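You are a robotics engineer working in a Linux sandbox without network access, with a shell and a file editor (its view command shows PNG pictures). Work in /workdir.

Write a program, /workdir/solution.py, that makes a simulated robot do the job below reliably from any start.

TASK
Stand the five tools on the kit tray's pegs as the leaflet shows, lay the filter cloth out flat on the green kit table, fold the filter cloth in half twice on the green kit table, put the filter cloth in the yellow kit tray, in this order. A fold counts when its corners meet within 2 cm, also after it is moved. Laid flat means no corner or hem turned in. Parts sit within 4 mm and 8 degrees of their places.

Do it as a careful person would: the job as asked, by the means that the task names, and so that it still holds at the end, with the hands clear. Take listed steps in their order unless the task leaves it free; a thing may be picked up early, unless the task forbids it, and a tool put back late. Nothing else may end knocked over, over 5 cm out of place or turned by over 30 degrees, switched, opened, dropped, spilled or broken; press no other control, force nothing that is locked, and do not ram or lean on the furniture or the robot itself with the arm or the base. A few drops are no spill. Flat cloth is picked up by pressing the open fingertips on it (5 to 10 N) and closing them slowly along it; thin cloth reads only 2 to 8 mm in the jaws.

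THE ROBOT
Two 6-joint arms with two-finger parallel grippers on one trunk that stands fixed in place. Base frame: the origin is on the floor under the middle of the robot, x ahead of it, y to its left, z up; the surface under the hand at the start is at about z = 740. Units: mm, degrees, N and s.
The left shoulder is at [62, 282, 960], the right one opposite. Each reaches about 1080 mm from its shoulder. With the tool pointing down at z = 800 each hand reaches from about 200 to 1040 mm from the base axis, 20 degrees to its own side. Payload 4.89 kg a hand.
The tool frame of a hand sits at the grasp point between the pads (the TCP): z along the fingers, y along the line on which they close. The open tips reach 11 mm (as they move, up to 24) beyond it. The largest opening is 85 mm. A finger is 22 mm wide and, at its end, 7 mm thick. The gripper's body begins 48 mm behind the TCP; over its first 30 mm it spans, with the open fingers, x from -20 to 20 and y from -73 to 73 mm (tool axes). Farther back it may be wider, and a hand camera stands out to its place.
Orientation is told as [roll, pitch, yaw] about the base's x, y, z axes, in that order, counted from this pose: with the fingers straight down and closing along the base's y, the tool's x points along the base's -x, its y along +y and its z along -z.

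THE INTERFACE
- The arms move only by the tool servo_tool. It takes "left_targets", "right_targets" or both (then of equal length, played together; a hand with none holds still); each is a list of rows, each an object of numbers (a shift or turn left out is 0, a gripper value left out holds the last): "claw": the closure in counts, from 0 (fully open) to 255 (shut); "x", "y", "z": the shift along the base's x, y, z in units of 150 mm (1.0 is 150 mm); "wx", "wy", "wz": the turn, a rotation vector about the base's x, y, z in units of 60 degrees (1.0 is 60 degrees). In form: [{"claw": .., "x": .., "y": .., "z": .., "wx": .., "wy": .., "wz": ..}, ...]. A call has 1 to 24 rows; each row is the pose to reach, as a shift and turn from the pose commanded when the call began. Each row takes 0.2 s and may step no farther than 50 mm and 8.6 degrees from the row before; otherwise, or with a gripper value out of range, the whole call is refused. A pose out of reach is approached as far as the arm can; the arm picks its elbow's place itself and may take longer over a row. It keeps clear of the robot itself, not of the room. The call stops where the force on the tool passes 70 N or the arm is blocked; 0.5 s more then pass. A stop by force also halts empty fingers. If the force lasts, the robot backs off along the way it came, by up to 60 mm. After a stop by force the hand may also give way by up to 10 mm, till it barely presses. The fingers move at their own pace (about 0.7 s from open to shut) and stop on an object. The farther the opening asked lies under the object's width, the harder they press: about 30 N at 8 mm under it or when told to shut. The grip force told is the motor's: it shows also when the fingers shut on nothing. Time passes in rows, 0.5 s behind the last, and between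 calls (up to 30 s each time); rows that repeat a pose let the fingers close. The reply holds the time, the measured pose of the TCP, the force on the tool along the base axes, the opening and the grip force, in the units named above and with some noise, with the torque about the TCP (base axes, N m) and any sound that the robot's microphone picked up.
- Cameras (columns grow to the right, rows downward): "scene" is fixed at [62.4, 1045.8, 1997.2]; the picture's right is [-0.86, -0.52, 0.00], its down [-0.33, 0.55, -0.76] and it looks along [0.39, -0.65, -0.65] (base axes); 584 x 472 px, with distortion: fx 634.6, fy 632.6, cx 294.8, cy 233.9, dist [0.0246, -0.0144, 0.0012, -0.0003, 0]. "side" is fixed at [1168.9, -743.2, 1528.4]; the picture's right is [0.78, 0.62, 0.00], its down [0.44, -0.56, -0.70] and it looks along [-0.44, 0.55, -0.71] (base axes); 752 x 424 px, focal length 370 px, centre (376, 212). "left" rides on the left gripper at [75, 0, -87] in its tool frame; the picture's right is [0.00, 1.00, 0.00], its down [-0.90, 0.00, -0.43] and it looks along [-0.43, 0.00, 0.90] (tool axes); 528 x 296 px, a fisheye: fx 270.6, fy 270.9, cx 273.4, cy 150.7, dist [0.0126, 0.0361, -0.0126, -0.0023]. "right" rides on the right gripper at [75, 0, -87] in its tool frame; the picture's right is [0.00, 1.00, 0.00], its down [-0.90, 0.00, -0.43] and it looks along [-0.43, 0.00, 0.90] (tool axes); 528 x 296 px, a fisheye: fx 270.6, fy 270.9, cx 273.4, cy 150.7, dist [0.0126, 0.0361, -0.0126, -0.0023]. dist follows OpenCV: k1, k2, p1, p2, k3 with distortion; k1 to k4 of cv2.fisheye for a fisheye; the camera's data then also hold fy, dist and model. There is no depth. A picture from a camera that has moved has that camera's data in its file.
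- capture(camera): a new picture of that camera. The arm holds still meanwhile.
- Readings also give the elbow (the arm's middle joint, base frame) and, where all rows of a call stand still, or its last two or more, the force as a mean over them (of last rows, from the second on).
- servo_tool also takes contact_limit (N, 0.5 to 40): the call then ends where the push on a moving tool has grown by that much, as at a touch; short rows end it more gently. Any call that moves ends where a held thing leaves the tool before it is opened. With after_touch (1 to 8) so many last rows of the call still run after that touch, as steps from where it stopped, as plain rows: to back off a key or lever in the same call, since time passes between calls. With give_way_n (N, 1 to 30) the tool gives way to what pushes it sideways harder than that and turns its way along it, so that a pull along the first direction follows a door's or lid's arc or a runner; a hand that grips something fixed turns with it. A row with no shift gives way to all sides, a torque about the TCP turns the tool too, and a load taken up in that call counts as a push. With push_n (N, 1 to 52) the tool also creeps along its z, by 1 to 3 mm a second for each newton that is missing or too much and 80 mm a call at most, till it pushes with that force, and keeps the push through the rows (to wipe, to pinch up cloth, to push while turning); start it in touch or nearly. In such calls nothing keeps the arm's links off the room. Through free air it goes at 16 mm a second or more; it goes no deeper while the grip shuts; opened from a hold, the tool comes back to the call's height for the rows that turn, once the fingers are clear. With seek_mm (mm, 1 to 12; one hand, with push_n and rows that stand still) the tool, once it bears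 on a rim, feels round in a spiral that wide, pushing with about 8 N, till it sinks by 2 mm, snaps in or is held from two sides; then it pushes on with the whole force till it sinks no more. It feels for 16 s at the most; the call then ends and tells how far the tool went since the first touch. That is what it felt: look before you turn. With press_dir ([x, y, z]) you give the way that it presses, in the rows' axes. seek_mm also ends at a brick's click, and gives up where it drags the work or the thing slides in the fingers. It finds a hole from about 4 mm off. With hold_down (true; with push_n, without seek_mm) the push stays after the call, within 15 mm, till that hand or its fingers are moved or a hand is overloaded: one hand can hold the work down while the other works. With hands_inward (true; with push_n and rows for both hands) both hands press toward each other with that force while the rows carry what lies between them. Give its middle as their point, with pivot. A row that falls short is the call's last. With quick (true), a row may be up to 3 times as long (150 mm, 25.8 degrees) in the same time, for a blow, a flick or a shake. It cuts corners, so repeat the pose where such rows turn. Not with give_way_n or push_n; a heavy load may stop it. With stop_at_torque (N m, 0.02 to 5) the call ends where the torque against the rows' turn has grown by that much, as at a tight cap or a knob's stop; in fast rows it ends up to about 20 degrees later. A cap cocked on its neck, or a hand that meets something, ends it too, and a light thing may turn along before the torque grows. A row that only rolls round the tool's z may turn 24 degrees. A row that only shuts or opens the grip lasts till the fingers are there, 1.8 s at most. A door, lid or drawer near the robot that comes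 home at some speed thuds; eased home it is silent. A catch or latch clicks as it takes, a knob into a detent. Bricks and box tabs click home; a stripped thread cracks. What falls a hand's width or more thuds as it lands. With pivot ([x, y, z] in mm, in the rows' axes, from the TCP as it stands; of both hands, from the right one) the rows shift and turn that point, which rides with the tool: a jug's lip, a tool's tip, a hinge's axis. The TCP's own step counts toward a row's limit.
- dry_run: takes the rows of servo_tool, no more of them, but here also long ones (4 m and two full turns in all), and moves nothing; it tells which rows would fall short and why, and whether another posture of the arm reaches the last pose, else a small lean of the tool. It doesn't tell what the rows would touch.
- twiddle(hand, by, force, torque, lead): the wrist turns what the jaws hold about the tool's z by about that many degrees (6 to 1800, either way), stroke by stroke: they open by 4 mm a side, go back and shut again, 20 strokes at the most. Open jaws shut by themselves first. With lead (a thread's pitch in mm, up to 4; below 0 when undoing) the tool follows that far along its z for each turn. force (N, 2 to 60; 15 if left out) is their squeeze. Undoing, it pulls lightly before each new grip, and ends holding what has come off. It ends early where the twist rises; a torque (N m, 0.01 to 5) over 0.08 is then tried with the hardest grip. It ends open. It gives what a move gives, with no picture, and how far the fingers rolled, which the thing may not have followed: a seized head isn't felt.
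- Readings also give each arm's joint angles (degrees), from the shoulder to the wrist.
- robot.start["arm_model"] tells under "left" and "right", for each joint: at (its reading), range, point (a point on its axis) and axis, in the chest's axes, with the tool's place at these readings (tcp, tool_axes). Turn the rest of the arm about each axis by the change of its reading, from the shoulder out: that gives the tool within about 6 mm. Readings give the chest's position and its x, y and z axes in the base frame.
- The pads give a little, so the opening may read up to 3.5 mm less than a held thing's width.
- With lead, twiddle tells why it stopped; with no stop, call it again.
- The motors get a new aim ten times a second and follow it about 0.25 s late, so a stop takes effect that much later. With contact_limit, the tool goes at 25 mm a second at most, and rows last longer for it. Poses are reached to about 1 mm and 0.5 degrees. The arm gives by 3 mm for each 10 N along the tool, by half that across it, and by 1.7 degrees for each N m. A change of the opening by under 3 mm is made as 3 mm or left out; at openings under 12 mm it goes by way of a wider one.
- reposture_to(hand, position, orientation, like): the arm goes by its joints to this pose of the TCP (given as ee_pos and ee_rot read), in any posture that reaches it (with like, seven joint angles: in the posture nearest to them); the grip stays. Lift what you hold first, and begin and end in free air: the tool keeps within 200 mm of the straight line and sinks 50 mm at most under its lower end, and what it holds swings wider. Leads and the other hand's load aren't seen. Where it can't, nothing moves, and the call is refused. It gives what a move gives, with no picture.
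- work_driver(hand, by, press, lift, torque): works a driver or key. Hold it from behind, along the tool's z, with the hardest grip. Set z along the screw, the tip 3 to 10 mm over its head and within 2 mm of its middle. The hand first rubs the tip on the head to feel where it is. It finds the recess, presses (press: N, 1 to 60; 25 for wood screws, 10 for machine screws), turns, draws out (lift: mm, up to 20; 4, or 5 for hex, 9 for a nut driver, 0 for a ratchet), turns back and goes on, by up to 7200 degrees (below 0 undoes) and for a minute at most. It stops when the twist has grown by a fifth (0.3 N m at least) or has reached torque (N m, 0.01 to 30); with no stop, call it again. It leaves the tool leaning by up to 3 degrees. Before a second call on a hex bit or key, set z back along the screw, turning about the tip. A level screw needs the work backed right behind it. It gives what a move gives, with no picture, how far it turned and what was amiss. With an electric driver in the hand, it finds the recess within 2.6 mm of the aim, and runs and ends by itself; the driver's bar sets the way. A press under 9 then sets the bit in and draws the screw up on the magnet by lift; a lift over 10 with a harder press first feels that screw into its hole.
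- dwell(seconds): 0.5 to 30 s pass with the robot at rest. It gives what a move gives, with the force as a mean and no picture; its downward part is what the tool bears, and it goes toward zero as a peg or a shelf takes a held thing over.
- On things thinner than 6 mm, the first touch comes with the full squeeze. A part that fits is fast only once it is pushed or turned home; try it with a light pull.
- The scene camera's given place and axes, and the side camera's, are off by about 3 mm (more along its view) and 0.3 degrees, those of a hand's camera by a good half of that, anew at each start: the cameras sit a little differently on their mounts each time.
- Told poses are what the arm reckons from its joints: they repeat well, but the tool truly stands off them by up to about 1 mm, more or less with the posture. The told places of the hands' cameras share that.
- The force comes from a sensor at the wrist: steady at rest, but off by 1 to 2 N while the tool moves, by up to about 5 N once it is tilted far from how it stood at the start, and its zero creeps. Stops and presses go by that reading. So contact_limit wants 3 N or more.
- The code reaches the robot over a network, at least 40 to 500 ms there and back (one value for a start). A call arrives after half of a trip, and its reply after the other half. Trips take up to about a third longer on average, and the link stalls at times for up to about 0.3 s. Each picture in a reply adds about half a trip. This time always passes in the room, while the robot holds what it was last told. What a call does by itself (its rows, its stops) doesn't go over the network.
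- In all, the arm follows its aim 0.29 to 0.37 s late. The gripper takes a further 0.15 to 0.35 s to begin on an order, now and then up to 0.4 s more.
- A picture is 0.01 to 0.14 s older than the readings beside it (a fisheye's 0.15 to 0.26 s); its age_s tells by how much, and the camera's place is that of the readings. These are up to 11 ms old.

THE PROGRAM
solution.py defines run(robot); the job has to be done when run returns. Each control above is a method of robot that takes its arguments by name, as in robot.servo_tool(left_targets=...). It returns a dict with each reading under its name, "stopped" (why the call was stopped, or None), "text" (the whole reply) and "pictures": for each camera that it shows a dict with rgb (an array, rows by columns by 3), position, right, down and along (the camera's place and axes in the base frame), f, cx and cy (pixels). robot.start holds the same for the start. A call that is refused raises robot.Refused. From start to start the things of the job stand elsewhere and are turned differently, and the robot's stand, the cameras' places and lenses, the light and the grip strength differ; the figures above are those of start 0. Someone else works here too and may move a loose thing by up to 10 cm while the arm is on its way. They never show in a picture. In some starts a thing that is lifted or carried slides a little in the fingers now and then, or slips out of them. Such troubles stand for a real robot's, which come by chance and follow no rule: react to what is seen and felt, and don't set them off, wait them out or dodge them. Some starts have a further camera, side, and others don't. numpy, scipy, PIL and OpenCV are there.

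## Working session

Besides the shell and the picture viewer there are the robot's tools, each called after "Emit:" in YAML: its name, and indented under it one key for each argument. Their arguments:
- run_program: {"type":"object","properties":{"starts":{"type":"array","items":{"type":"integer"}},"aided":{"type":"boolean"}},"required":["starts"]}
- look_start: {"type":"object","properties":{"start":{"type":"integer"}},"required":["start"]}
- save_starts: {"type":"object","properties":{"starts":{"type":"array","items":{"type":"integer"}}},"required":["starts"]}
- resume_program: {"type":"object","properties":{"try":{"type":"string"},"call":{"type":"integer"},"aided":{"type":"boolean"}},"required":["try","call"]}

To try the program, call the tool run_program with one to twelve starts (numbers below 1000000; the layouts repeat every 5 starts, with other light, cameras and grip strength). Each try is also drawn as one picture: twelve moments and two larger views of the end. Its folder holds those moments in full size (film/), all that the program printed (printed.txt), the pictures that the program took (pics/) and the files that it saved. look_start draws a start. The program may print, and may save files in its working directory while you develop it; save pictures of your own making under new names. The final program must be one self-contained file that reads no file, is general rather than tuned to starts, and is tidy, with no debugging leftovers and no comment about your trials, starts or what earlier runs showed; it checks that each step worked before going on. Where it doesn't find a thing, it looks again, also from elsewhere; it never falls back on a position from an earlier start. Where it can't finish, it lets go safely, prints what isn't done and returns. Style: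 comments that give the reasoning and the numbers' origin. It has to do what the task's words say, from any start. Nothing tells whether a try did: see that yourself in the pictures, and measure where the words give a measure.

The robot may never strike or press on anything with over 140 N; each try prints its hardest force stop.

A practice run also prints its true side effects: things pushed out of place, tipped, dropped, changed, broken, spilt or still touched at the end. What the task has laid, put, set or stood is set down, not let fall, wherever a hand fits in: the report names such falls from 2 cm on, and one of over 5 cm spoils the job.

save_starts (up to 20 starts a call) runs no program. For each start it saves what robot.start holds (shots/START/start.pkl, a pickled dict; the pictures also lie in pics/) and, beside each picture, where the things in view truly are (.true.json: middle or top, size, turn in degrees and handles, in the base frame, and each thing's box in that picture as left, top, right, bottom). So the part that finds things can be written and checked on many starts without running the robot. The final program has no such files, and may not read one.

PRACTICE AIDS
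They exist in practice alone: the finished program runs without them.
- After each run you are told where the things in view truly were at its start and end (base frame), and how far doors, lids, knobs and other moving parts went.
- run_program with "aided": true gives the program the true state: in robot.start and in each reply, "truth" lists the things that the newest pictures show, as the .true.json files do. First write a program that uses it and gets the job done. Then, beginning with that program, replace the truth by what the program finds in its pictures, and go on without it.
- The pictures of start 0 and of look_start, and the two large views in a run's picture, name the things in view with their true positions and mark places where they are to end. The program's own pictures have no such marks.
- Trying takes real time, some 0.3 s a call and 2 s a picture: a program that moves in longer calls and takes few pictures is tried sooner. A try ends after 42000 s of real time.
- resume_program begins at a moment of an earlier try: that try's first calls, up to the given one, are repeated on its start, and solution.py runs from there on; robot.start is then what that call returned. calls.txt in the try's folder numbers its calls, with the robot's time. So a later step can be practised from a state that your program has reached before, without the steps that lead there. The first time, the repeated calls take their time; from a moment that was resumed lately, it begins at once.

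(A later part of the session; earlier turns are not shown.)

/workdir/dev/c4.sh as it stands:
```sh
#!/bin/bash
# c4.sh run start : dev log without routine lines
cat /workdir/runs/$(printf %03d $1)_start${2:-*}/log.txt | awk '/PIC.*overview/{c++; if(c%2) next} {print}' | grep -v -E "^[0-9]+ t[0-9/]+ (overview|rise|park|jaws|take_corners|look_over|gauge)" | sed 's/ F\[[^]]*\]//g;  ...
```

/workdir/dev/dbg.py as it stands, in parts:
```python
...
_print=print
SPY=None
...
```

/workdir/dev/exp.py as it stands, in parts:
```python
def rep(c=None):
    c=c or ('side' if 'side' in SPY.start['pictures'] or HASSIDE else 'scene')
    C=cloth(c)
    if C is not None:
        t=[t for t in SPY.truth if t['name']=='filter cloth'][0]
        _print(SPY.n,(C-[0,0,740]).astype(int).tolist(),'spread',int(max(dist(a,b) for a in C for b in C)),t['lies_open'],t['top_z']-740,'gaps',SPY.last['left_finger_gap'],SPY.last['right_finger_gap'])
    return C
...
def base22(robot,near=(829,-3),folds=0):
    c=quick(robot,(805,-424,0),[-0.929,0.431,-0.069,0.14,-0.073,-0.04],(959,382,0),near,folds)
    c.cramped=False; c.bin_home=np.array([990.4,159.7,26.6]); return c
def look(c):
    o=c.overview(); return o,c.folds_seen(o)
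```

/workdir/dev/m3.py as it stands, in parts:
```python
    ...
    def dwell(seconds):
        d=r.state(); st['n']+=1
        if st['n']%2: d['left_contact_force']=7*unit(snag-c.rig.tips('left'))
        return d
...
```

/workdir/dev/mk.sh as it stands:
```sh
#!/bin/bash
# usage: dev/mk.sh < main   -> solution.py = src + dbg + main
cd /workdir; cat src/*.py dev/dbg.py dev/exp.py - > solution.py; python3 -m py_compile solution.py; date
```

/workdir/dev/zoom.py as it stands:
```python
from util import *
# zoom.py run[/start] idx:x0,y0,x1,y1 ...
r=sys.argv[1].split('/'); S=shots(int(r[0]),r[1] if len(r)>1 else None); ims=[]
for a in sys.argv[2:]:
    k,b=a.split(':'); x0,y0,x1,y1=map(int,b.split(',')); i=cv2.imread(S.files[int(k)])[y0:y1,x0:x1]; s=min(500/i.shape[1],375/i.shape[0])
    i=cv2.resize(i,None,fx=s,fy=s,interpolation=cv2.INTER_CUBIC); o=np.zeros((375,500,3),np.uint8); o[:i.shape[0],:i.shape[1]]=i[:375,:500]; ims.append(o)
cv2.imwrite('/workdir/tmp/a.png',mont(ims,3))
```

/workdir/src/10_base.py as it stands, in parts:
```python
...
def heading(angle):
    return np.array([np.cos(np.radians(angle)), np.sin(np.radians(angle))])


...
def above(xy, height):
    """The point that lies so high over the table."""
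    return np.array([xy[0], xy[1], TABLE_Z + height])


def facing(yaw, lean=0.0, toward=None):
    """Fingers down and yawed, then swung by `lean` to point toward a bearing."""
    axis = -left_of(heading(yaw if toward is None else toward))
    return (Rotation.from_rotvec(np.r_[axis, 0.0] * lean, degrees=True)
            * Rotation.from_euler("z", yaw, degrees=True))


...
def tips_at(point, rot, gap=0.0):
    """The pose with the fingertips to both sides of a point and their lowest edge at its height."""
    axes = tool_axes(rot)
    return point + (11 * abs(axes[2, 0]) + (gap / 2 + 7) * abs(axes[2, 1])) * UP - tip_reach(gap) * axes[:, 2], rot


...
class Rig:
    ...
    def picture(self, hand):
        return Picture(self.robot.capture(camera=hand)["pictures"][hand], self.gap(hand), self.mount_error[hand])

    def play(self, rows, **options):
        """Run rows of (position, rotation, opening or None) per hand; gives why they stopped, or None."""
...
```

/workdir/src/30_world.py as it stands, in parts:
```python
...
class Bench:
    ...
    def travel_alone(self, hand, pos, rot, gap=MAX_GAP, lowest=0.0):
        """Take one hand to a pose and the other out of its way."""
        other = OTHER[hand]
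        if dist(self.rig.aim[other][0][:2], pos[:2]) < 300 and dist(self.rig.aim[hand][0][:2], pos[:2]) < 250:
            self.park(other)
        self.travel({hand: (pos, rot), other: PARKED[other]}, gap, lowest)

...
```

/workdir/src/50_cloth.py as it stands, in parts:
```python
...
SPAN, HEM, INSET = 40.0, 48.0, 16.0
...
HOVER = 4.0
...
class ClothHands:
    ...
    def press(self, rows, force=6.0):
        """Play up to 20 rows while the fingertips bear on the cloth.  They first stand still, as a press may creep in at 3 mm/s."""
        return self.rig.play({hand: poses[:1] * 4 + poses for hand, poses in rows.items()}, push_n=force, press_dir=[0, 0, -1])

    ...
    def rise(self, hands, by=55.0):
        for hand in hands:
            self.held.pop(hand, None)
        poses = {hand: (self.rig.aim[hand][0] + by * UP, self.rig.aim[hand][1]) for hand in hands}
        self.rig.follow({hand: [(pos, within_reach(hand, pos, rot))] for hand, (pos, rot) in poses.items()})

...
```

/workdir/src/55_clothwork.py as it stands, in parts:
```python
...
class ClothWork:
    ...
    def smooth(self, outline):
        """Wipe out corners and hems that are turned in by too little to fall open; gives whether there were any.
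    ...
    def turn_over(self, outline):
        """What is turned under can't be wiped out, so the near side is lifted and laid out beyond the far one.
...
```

```bash
cd /workdir/dev; python3 zoom.py 57 7:290,0,410,90 9:290,0,410,90 11:290,0,410,90 6:340,0,460,90 8:340,0,460,90 10:340,0,460,90; grep wipe ../runs/057_start22/log.txt | cut -c1-150
```

```text
# wipe [625. 201.] 144 34 5.615011765779693
33 t775/127 wipe<smooth L [707.9,140.8,28.2] [-5,0,-126] F[0,0,-1] g11.9/0 R [599.6,-518.5,250.8] [0,0,0] F[0,0,0] g11.9/0
34 t781/139 press<wipe L [678.5,161.9,14.4] [0,0,-125] F[0,0,4] g80.5/2
35 t782/142 rise<wipe L [678.0,161.8,66.5] [1,0,-126] F[0,0,-1] g79.5/0
# wipe [625. 201.] 136 17 6.01008720516802
40 t796/156 wipe<smooth L [673.7,155.2,29.3] [-5,0,-134] F[0,0,0] g11.9/0 R [599.7,-519.1,250.4] [0,0,0] F[0,0,0] g11.9/0
41 t801/166 press<wipe L [655.3,173.2,20.1] [0,0,-134] F[-1,-1,6] g60.4/2
42 t802/169 rise<wipe L [654.9,173.0,72.7] [0,0,-134] F[0,0,-1] g60.1/0
```

View /workdir/tmp/a.png

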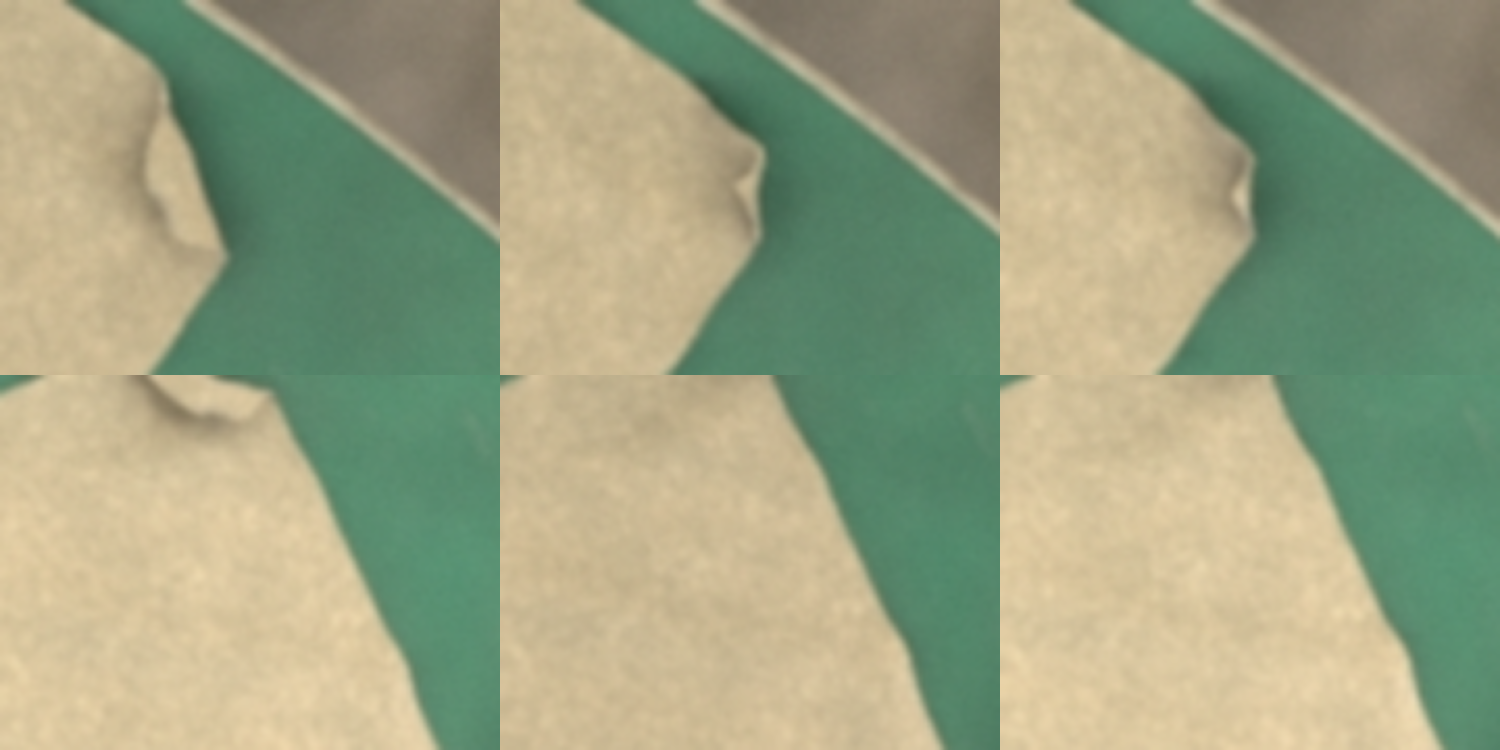

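```bash
cd /workdir; sed -n '/^def run(robot)/,$p' runs/048_start9/solution.py | tail -45; cut -c1-200 runs/048_start9/log.txt | sed 's/ F\[[^]]*\]//g' | head -60; grep -E "PIC|wipe \[" runs/049_start9/log.txt | head -24 | cut -c1-150
```

```text
    for n in names:
        def w(self,*a,_f=getattr(cls,n),**k):
            try: return _f(self,*a,**k)
            finally: _print(_f.__name__,end=' '); rep(cam)
        setattr(cls,n,w)
def quick(robot,tray,mount,bin,near,folds):
    rig,b=setup(robot,tray,mount,False); b.bin.place=np.array(bin,float); b.front=599.
    b.top=(GRID[...,0]>603)&(GRID[...,1]>-736)&(GRID[...,1]<536)
    for t in b.tools: t.place=np.r_[b.peg(t),ToolWork(b).wanted_yaw(t)]
    c=ClothWork(b); c.near=np.array(near,float); c.in_bin=False; c.folds=folds; return c
def snap(rig,side=False):
    for h in HANDS: rig.picture(h)
    if side: rep()
def base42(robot,near=(750,-36),folds=0):
    c=quick(robot,(805,-424,0),[1.278,1.222,0.779,0.156,-0.056,-0.017],(959,379,0),near,folds)
    c.cramped=False; c.bin_home=np.array([1068.4,120.1,-13.8]); return c
def closeup(c,p,yaws=(0,90,-90),hand=None,h=35):
    p=np.array(p[:2],float); hand=hand or ('left' if p[1]>-40 else 'right')
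    for yaw in yaws:
        pos=above(p+35*heading(yaw),h+15); c.bench.travel_alone(hand,pos,within_reach(hand,pos,facing(yaw))); c.rig.picture(hand)
LIMIT=1200
def run(robot):
    c=base42(robot,(790,20)); rig,b,H=c.rig,c.bench,c.hands
    out=heading(119)
    def low(name):
        C=rep(); k=C[1][:2]; _print(name,C[1],'side',dist(C[0],C[1]))
        b.travel({'left':tips_at(above(k-35*out,16),facing(-61,32),MAX_GAP)},MAX_GAP); rig.picture('left')
        if C[1][2]<745: raise SystemExit
        return k,C
    C=rep(); k=C[1][:2]
    H.wipe('left',k-10*out,29,facing(-61),40.0); k,C=low('spread')
    rot=facing(29)
    def hold():
        spot=k-250*heading(126); pose=tips_at(above(spot,12),facing(0),40); b.travel({'right':pose},40.0)
        rig.play({'right':[(*pose,None)]*5},push_n=7.0,press_dir=[0,0,-1],hold_down=True)
    def unhold():
        rig.play({'right':[(rig.pos('right')+r*UP,facing(0),None) for r in (30,60)]})
    b.travel({'left':tips_at(above(k-25*out,4),rot)},0.0); hold()
    rig.move('left',*tips_at(above(k+35*out,2.5),rot),speed=30,contact_limit=5); rep(); rig.picture('left')
    H.rise(['left']); unhold(); k,C=low('held sweep')
    b.travel({'left':tips_at(above(k,2),rot,26)},26.0); hold(); rig.jaws({'left':0.0}); rep(); rig.picture('left')
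    rig.move('left',*tips_at(above(k+30*out,25),rot),speed=20,contact_limit=5); rep(); rig.picture('left')
    rig.move('left',*tips_at(above(rig.tips('left'),4),rot)); H.release('left'); unhold(); k,C=low('tip pull')
    b.travel({'left':tips_at(above(k-20*out,45),rot,SPAN)},SPAN)
    H.pinch({'left':k-44*out},{'left':rot},{'left':119}); rep(); rig.picture('left'); H.unpinch(56); k,C=low('pinch')
1 PIC 0 scene cloth<rep [[965,119,1],[712,188,10],[629,-54,3],[905,-135,5]] 0.85 20.0
2 t433/16 wipe L [716.6,178.8,30.4] [0,0,-61] g0.0/24 R [599.5,-520.3,249.8] [0,0,0] g0.0/27
3 t436/45 unpinch<wipe L [734.5,188.9,24.2] [0,0,-61] g40.3/0
4 t437/51 rise<unpinch L [734.7,189.7,77.1] [0,0,-61] g39.9/0
5 PIC 1 scene cloth<rep [[986,112,1],[743,207,8],[630,-22,3],[896,-136,4]] 0.86 17.0
6 t439/57 low L [757.2,181.3,31.5] [0,-32,-61] g85.1/0
7 PIC 2 left low [[986,112,1],[743,207,8],[630,-22,3],[896,-136,4]] 0.86 17.0
8 t442/75  L [754.7,184.5,28.2] [0,0,29] g0.0/23
9 t446/100 hold R [888.1,3.6,46.1] [1,-2,0] g39.9/0 right hand out of reach, approached as far as the arm can: row 15 (row 15: joint 3 at its end (1 is at the shoulder); short by 12.0 mm and 
10 t447/103 hold R [887.9,3.4,42.7] [1,-1,0] g39.9/0 right hand out of reach, approached as far as the arm can: row 1 (row 1: joint 3 at its end (1 is at the shoulder); short by 9.0 mm and 1.
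11 t450/121  L [726.4,237.1,26.1] [0,0,29] g0.0/24
12 PIC 3 scene cloth<rep [[987,111,1],[735,219,9],[629,-22,3],[896,-136,4]] 0.86 17.0
13 PIC 4 left  [[987,111,1],[735,219,9],[629,-22,3],[896,-136,4]] 0.86 17.0
14 t452/131 rise L [725.8,237.3,80.8] [0,0,29] g0.0/23
15 t452/135 unhold R [887.8,3.1,29.5] [1,-1,0] g39.9/0 right hand out of reach, approached as far as the arm can: row 1 (row 1: joint 3 at its end (1 is at the shoulder); short by 13.0 mm and
16 PIC 5 scene cloth<rep [[987,111,1],[735,219,9],[629,-22,3],[896,-136,4]] 0.86 17.0
17 t456/147 low L [748.5,192.9,31.5] [0,-32,-61] g85.1/0
18 PIC 6 left low [[987,111,1],[735,219,9],[629,-22,3],[896,-136,4]] 0.86 17.0
19 t459/162  L [734.3,218.3,25.9] [0,0,29] g25.5/0
20 t461/172 hold R [880.5,16.8,45.8] [1,-1,0] g39.9/0 right hand out of reach, approached as far as the arm can: row 4 (row 4: joint 3 at its end (1 is at the shoulder); short by 12.0 mm and 
21 t462/180 hold R [880.2,15.9,40.6] [0,-1,0] g39.9/0 right hand out of reach, approached as far as the arm can: row 1 (row 1: joint 3 at its end (1 is at the shoulder); short by 8.0 mm and 1
22 t463/195 jaws L [734.3,218.5,25.8] [0,0,29] g1.1/32
23 PIC 7 scene cloth<rep [[994,114,1],[735,220,11],[627,-15,3],[892,-129,4]] 0.87 11.0
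24 PIC 8 left  [[994,114,1],[735,220,11],[627,-15,3],[892,-129,4]] 0.87 11.0
25 t466/229  L [720.1,244.9,49.0] [0,0,29] g1.1/32
26 PIC 9 scene cloth<rep [[983,146,1],[721,246,34],[619,8,3],[887,-100,4]] 0.87 34.0
27 PIC 10 left  [[983,146,1],[721,246,34],[619,8,3],[887,-100,4]] 0.87 34.0
28 t467/242  L [720.3,244.8,28.2] [0,0,29] g1.1/33
29 t469/255 jaws<release L [720.3,244.8,27.7] [0,0,29] g54.7/0
30 t470/263 rise<release L [720.2,245.0,98.0] [0,0,29] g54.7/0
31 t471/271 unhold R [879.9,15.7,28.9] [0,-1,0] g39.9/0 right hand out of reach, approached as far as the arm can: row 1 (row 1: joint 3 at its end (1 is at the shoulder); short by 13.0 mm an
32 PIC 11 scene cloth<rep [[983,146,1],[718,246,11],[619,8,3],[887,-100,4]] 0.87 11.0
33 t474/285 low L [731.7,219.6,31.2] [0,-32,-61] g84.7/0
34 PIC 12 left low [[983,146,1],[718,246,11],[619,8,3],[887,-100,4]] 0.87 11.0
35 t478/300  L [727.9,228.1,67.0] [0,0,29] g39.9/0
36 t479/304 pinch L [729.6,225.2,29.5] [0,0,29] g39.9/0
37 t482/323 pinch L [740.0,207.6,25.3] [0,0,29] g2.3/28
38 PIC 13 scene cloth<rep [[982,150,1],[738,213,0],[618,13,3],[885,-95,4]] 0.83 11.0
39 PIC 14 left  [[982,150,1],[738,213,0],[618,13,3],[885,-95,4]] 0.83 11.0
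40 t485/345 unpinch L [724.9,231.2,21.0] [0,0,29] g55.9/0
41 t486/348 rise<unpinch L [725.5,232.1,74.3] [0,0,29] g55.5/0
42 PIC 15 scene cloth<rep [[982,151,1],[714,255,4],[618,13,3],[885,-95,4]] 0.87 11.0
43 t489/358 low L [727.7,229.0,30.6] [0,-32,-61] g85.1/0
44 PIC 16 left low [[982,151,1],[714,255,4],[618,13,3],[885,-95,4]] 0.87 11.0
2 PIC 0 right overview<advance [[965,119,1],[712,188,10],[629,-54,3],[905,-135,5]] 0.85 20.0
4 PIC 1 right overview<advance [[965,119,1],[712,188,10],[629,-54,3],[905,-135,5]] 0.85 20.0
6 PIC 2 left take_corners<relay [[965,119,1],[712,188,10],[629,-54,3],[905,-135,5]] 0.85 20.0
7 PIC 3 right take_corners<relay [[965,119,1],[712,188,10],[629,-54,3],[905,-135,5]] 0.85 20.0
18 PIC 4 right overview<advance [[873,-175,1],[865,109,10],[648,118,7],[656,-171,3]] 0.73 19.0
20 PIC 5 right overview<advance [[873,-175,1],[865,109,10],[648,118,7],[656,-171,3]] 0.73 19.0
26 PIC 6 right overview<advance [[913,-176,1],[909,107,10],[690,119,5],[695,-169,3]] 0.72 22.0
28 PIC 7 right overview<advance [[913,-176,1],[909,107,10],[690,119,5],[695,-169,3]] 0.72 22.0
30 PIC 8 right take_corners<relay [[913,-176,1],[909,107,10],[690,119,5],[695,-169,3]] 0.72 22.0
31 PIC 9 left take_corners<relay [[913,-176,1],[909,107,10],[690,119,5],[695,-169,3]] 0.72 22.0
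41 PIC 10 right overview<advance [[928,-177,1],[920,105,1],[583,106,4],[600,-187,9]] 0.98 17.0
43 PIC 11 right overview<advance [[928,-177,1],[920,105,1],[583,106,4],[600,-187,9]] 0.98 17.0
49 PIC 12 right overview<advance [[969,-173,2],[954,108,11],[613,112,7],[621,-181,10]] 0.99 11.0
51 PIC 13 right overview<advance [[969,-173,2],[954,108,11],[613,112,7],[621,-181,10]] 0.99 11.0
57 PIC 14 right overview<advance [[976,-175,2],[965,107,11],[623,116,7],[627,-177,10]] 1.0 11.0
59 PIC 15 right overview<advance [[976,-175,2],[965,107,11],[623,116,7],[627,-177,10]] 1.0 11.0
# wipe [974.1 124.2] 48 10 9.524842703596903
64 PIC 16 right overview<advance [[976,-175,2],[972,114,8],[623,116,7],[627,-177,10]] 1.0 10.0
66 PIC 17 right overview<advance [[976,-175,2],[972,114,8],[623,116,7],[627,-177,10]] 1.0 10.0
76 PIC 18 right overview<advance [[684,-182,3],[679,113,1],[678,114,18],[681,-177,15]] 0.51 18.0
78 PIC 19 right overview<advance [[684,-182,3],[679,113,1],[678,114,18],[681,-177,15]] 0.51 18.0
84 PIC 20 right overview<fold_again [[879,-190,3],[587,-184,-6],[581,-189,8],[874,-194,14]] 0.52 14.0
86 PIC 21 right overview<fold_again [[879,-190,3],[587,-184,-6],[581,-189,8],[874,-194,14]] 0.52 14.0
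97 PIC 22 right overview<advance [[870,-191,1],[869,-189,12],[880,-192,1],[866,-197,1]] 0.27 24.0
```

```bash
cd /workdir; dev/mk.sh <<'E'
LIMIT=2400; REPEAT=3
def xwipe(self, hand, spot, way, rot, length, clear=1.5, hold=0, force=5.0):
    def pose(gap, clear=clear):
        tilted = facing(0, np.degrees(np.arctan2(clear, gap + 7)), way) * rot
        return tips_at(above(spot + gap / 2 * heading(way), HOVER), tilted, min(gap, SPAN))
    gaps = [*np.linspace(12, length, int(length / 6)), length]
    self.bench.travel_alone(hand, *pose(gaps[0]), gap=gaps[0])
    rows = [(*pose(before), gap) for before, gap in zip(gaps[:1] + gaps, gaps)] + [(*pose(length, -1.0), length)] * 4
    self.press({hand: rows}, force); rep()
    for i in range(hold):
        self.rig.play({hand:[(*self.rig.aim[hand],None)]*24},push_n=force,press_dir=[0,0,-1]); rep()
    self.rise([hand]); rep(); SPY.dwell(seconds=3); rep(); self.rig.picture(hand)
def run(robot):
    c=base22(robot); H=c.hands
    o,ok=look(c)
    c.turn_over(o)
    o,ok=look(c); c.smooth(o); rep()
    P=np.array([628.,203.]); way=138; rot=facing(-132)
    _print('long hold'); xwipe(H,'left',P-71*heading(way),way,rot,58,hold=2)
    _print('iron'); xwipe(H,'left',P-71*heading(way),way,rot,58,clear=-0.5,force=7)
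    _print('short'); xwipe(H,'left',P-71*heading(way),way,rot,42,hold=1)
    look(c)
E
```

```text
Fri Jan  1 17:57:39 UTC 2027
```

Emit:
resume_program:
  try: "053_start22"
  call: 310
  aided: true

```text
start 22: the program ran to its end; ended at 841 s after 70 calls; force stops 0; side effects: wk bin was pushed out of place; picture: runs/058_start22/film.png
truly, at the start (base frame, mm): crevice tool middle [762.0, 348.0, 807.0], turned -93.0 degrees; blower cone middle [653.0, 300.0, 792.0], turned -72.0 degrees; dusting brush middle [761.0, 243.0, 778.0], turned -100.0 degrees; stepped adaptor middle [681.0, 186.0, 781.0], turned -104.0 degrees; upholstery tool middle [722.0, 104.0, 777.0], turned -66.0 degrees; filter cloth middle [941.0, 236.0, 777.0], its own corners [[895.0, 232.0, 764.0], [898.0, 140.0, 768.0], [1014.0, 299.0, 787.0], [921.0, 351.0, 744.0]], 18% lying open; green kit table top [965.0, -100.0, 740.0], turned -90.0 degrees; yellow kit tray top [762.0, -425.0, 744.0], turned -90.0 degrees; kit tray middle [805.0, -425.0, 755.0], turned -90.0 degrees
truly, at the end (base frame, mm): crevice tool middle [918.0, -324.0, 811.0], turned -90.0 degrees; blower cone middle [917.0, -368.0, 796.0], turned -48.0 degrees; dusting brush middle [917.0, -423.0, 782.0], turned -53.0 degrees; stepped adaptor middle [917.0, -477.0, 785.0], turned -89.0 degrees; upholstery tool middle [917.0, -522.0, 781.0], turned -88.0 degrees; filter cloth middle [735.0, 68.0, 742.0], its own corners [[884.0, 241.0, 742.0], [610.0, 222.0, 760.0], [592.0, -111.0, 740.0], [882.0, -106.0, 741.0]], 98% lying open; green kit table top [965.0, -100.0, 740.0], turned -90.0 degrees; yellow kit tray top [762.0, -424.0, 744.0], turned -90.0 degrees; cloth bin middle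 [958.0, 378.0, 762.0], turned -90.0 degrees
36 [[924, 204, 1], [653, 180, 20], [630, -153, 1], [920, -149, 1]] spread 462 0.99 22.0 gaps 79.5 11.9
long hold
39 [[915, 214, 2], [628, 204, 13], [620, -141, 1], [911, -142, 1]] spread 461 0.98 13.0 gaps 58.7 11.9
41 [[915, 214, 2], [629, 203, 13], [620, -141, 1], [911, -142, 1]] spread 461 0.98 13.0 gaps 58.4 11.9
43 [[915, 214, 2], [629, 203, 13], [620, -141, 1], [911, -142, 1]] spread 461 0.98 13.0 gaps 58.4 11.9
45 [[911, 218, 1], [638, 196, 20], [616, -136, 1], [905, -137, 1]] spread 460 0.98 20.0 gaps 58.1 11.9
46 [[911, 218, 1], [639, 195, 20], [616, -136, 1], [905, -137, 1]] spread 460 0.98 20.0 gaps 58.1 11.9
iron
50 [[884, 241, 2], [609, 221, 20], [592, -111, 0], [883, -106, 1]] spread 457 0.98 22.0 gaps 58.7 11.9
52 [[884, 241, 2], [608, 222, 20], [592, -111, 0], [882, -106, 1]] spread 457 0.98 20.0 gaps 57.8 11.9
53 [[884, 241, 2], [608, 222, 20], [592, -111, 0], [882, -106, 1]] spread 457 0.98 20.0 gaps 57.8 11.9
short
57 [[884, 241, 2], [610, 222, 20], [592, -111, 0], [882, -106, 1]] spread 457 0.98 20.0 gaps 41.9 11.9
59 [[884, 241, 2], [610, 222, 20], [592, -111, 0], [882, -106, 1]] spread 457 0.98 20.0 gaps 41.9 11.9
61 [[884, 241, 2], [610, 222, 20], [592, -111, 0], [882, -106, 1]] spread 457 0.98 20.0 gaps 41.6 11.9
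62 [[884, 241, 2], [610, 222, 20], [592, -111, 0], [882, -106, 1]] spread 457 0.98 20.0 gaps 41.6 11.9
```

```bash
cd /workdir; cat runs/058_start22/printed.txt; dev/c4.sh 58 | grep -v "scene cloth" | tail -22
```

```text
36 [[924, 204, 1], [653, 180, 20], [630, -153, 1], [920, -149, 1]] spread 462 0.99 22.0 gaps 79.5 11.9
long hold
39 [[915, 214, 2], [628, 204, 13], [620, -141, 1], [911, -142, 1]] spread 461 0.98 13.0 gaps 58.7 11.9
41 [[915, 214, 2], [629, 203, 13], [620, -141, 1], [911, -142, 1]] spread 461 0.98 13.0 gaps 58.4 11.9
43 [[915, 214, 2], [629, 203, 13], [620, -141, 1], [911, -142, 1]] spread 461 0.98 13.0 gaps 58.4 11.9
45 [[911, 218, 1], [638, 196, 20], [616, -136, 1], [905, -137, 1]] spread 460 0.98 20.0 gaps 58.1 11.9
46 [[911, 218, 1], [639, 195, 20], [616, -136, 1], [905, -137, 1]] spread 460 0.98 20.0 gaps 58.1 11.9
iron
50 [[884, 241, 2], [609, 221, 20], [592, -111, 0], [883, -106, 1]] spread 457 0.98 22.0 gaps 58.7 11.9
52 [[884, 241, 2], [608, 222, 20], [592, -111, 0], [882, -106, 1]] spread 457 0.98 20.0 gaps 57.8 11.9
53 [[884, 241, 2], [608, 222, 20], [592, -111, 0], [882, -106, 1]] spread 457 0.98 20.0 gaps 57.8 11.9
short
57 [[884, 241, 2], [610, 222, 20], [592, -111, 0], [882, -106, 1]] spread 457 0.98 20.0 gaps 41.9 11.9
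59 [[884, 241, 2], [610, 222, 20], [592, -111, 0], [882, -106, 1]] spread 457 0.98 20.0 gaps 41.9 11.9
61 [[884, 241, 2], [610, 222, 20], [592, -111, 0], [882, -106, 1]] spread 457 0.98 20.0 gaps 41.6 11.9
62 [[884, 241, 2], [610, 222, 20], [592, -111, 0], [882, -106, 1]] spread 457 0.98 20.0 gaps 41.6 11.9
24 t752/73 take_edge<take_side L [571.7,191.4,14.0] [60,-4,-97] g2.0/37 R [572.2,-133.7,15.9] [-60,-4,97] g2.0/8
25 t758/95 lead<turn_over L [820.6,188.4,61.6] [0,-8,-90] g1.7/37 R [821.3,-136.3,62.1] [0,-8,90] g2.0/7
26 t759/100 lead<turn_over L [897.7,188.7,36.5] [0,-8,-90] g1.7/37 R [897.6,-136.1,36.9] [0,-8,90] g2.0/8
28 t762/106 sweep_off<turn_over L [939.2,188.7,84.5] [0,-8,-90] g21.4/0 R [938.4,-136.1,85.6] [-2,-9,91] g22.1/0
32 PIC 7 [[925,202,1],[663,172,4],[631,-153,1],[921,-149,1]] 0.98 15.0
# folds 0 excess [2. 5.] fill 0.992 flaws [2510, 70, 93, 110] [772.  24.  90.]
# wipe [623. 201.] 144 35 5.608494586973544
34 t780/129 press<wipe L [677.7,162.1,14.1] [0,0,-126] g80.5/2
37 t783/135 xwipe L [677.4,158.6,28.8] [-5,0,-132] g12.5/0
38 t787/146 press<xwipe L [658.3,175.7,20.1] [1,0,-132] g58.7/0
40 t793/158 xwipe L [658.8,175.5,20.0] [1,0,-132] g58.4/0
42 t799/170 xwipe L [659.1,175.6,20.0] [1,0,-132] g58.4/0
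47 PIC 14 left xwipe [[911,218,1],[639,195,20],[616,-136,1],[905,-137,1]] 0.98 20.0
48 t806/180 xwipe L [675.4,159.6,26.2] [2,0,-132] g11.6/0
49 t811/191 press<xwipe L [659.7,174.7,20.0] [1,0,-132] g58.7/3
54 PIC 18 left xwipe [[884,241,2],[608,222,20],[592,-111,0],[882,-106,1]] 0.98 20.0
55 t818/200 xwipe L [677.5,158.1,29.1] [-5,0,-132] g11.9/0
56 t823/208 press<xwipe L [665.2,169.8,23.5] [1,0,-132] g41.9/1
58 t828/220 xwipe L [665.3,169.8,23.4] [1,0,-132] g41.9/1
63 PIC 23 left xwipe [[884,241,2],[610,222,20],[592,-111,0],[882,-106,1]] 0.98 20.0
67 PIC 25 [[884,241,2],[610,222,20],[592,-111,0],[882,-106,1]] 0.98 20.0
# folds 0 excess [  0. -15.] fill 0.985 flaws [58, 46, 102, 70] [742.  67.  90.]
```

```bash
cd /workdir; ls; wc -l src/*.py
```

```text
__pycache__
dev
old
pics
runs
shots
solution.py
src
start0
tmp
   288 src/10_base.py
   227 src/20_vision.py
   402 src/30_world.py
   361 src/40_tools.py
   127 src/45_outline.py
   279 src/50_cloth.py
   454 src/55_clothwork.py
    38 src/60_run.py
  2176 total
```

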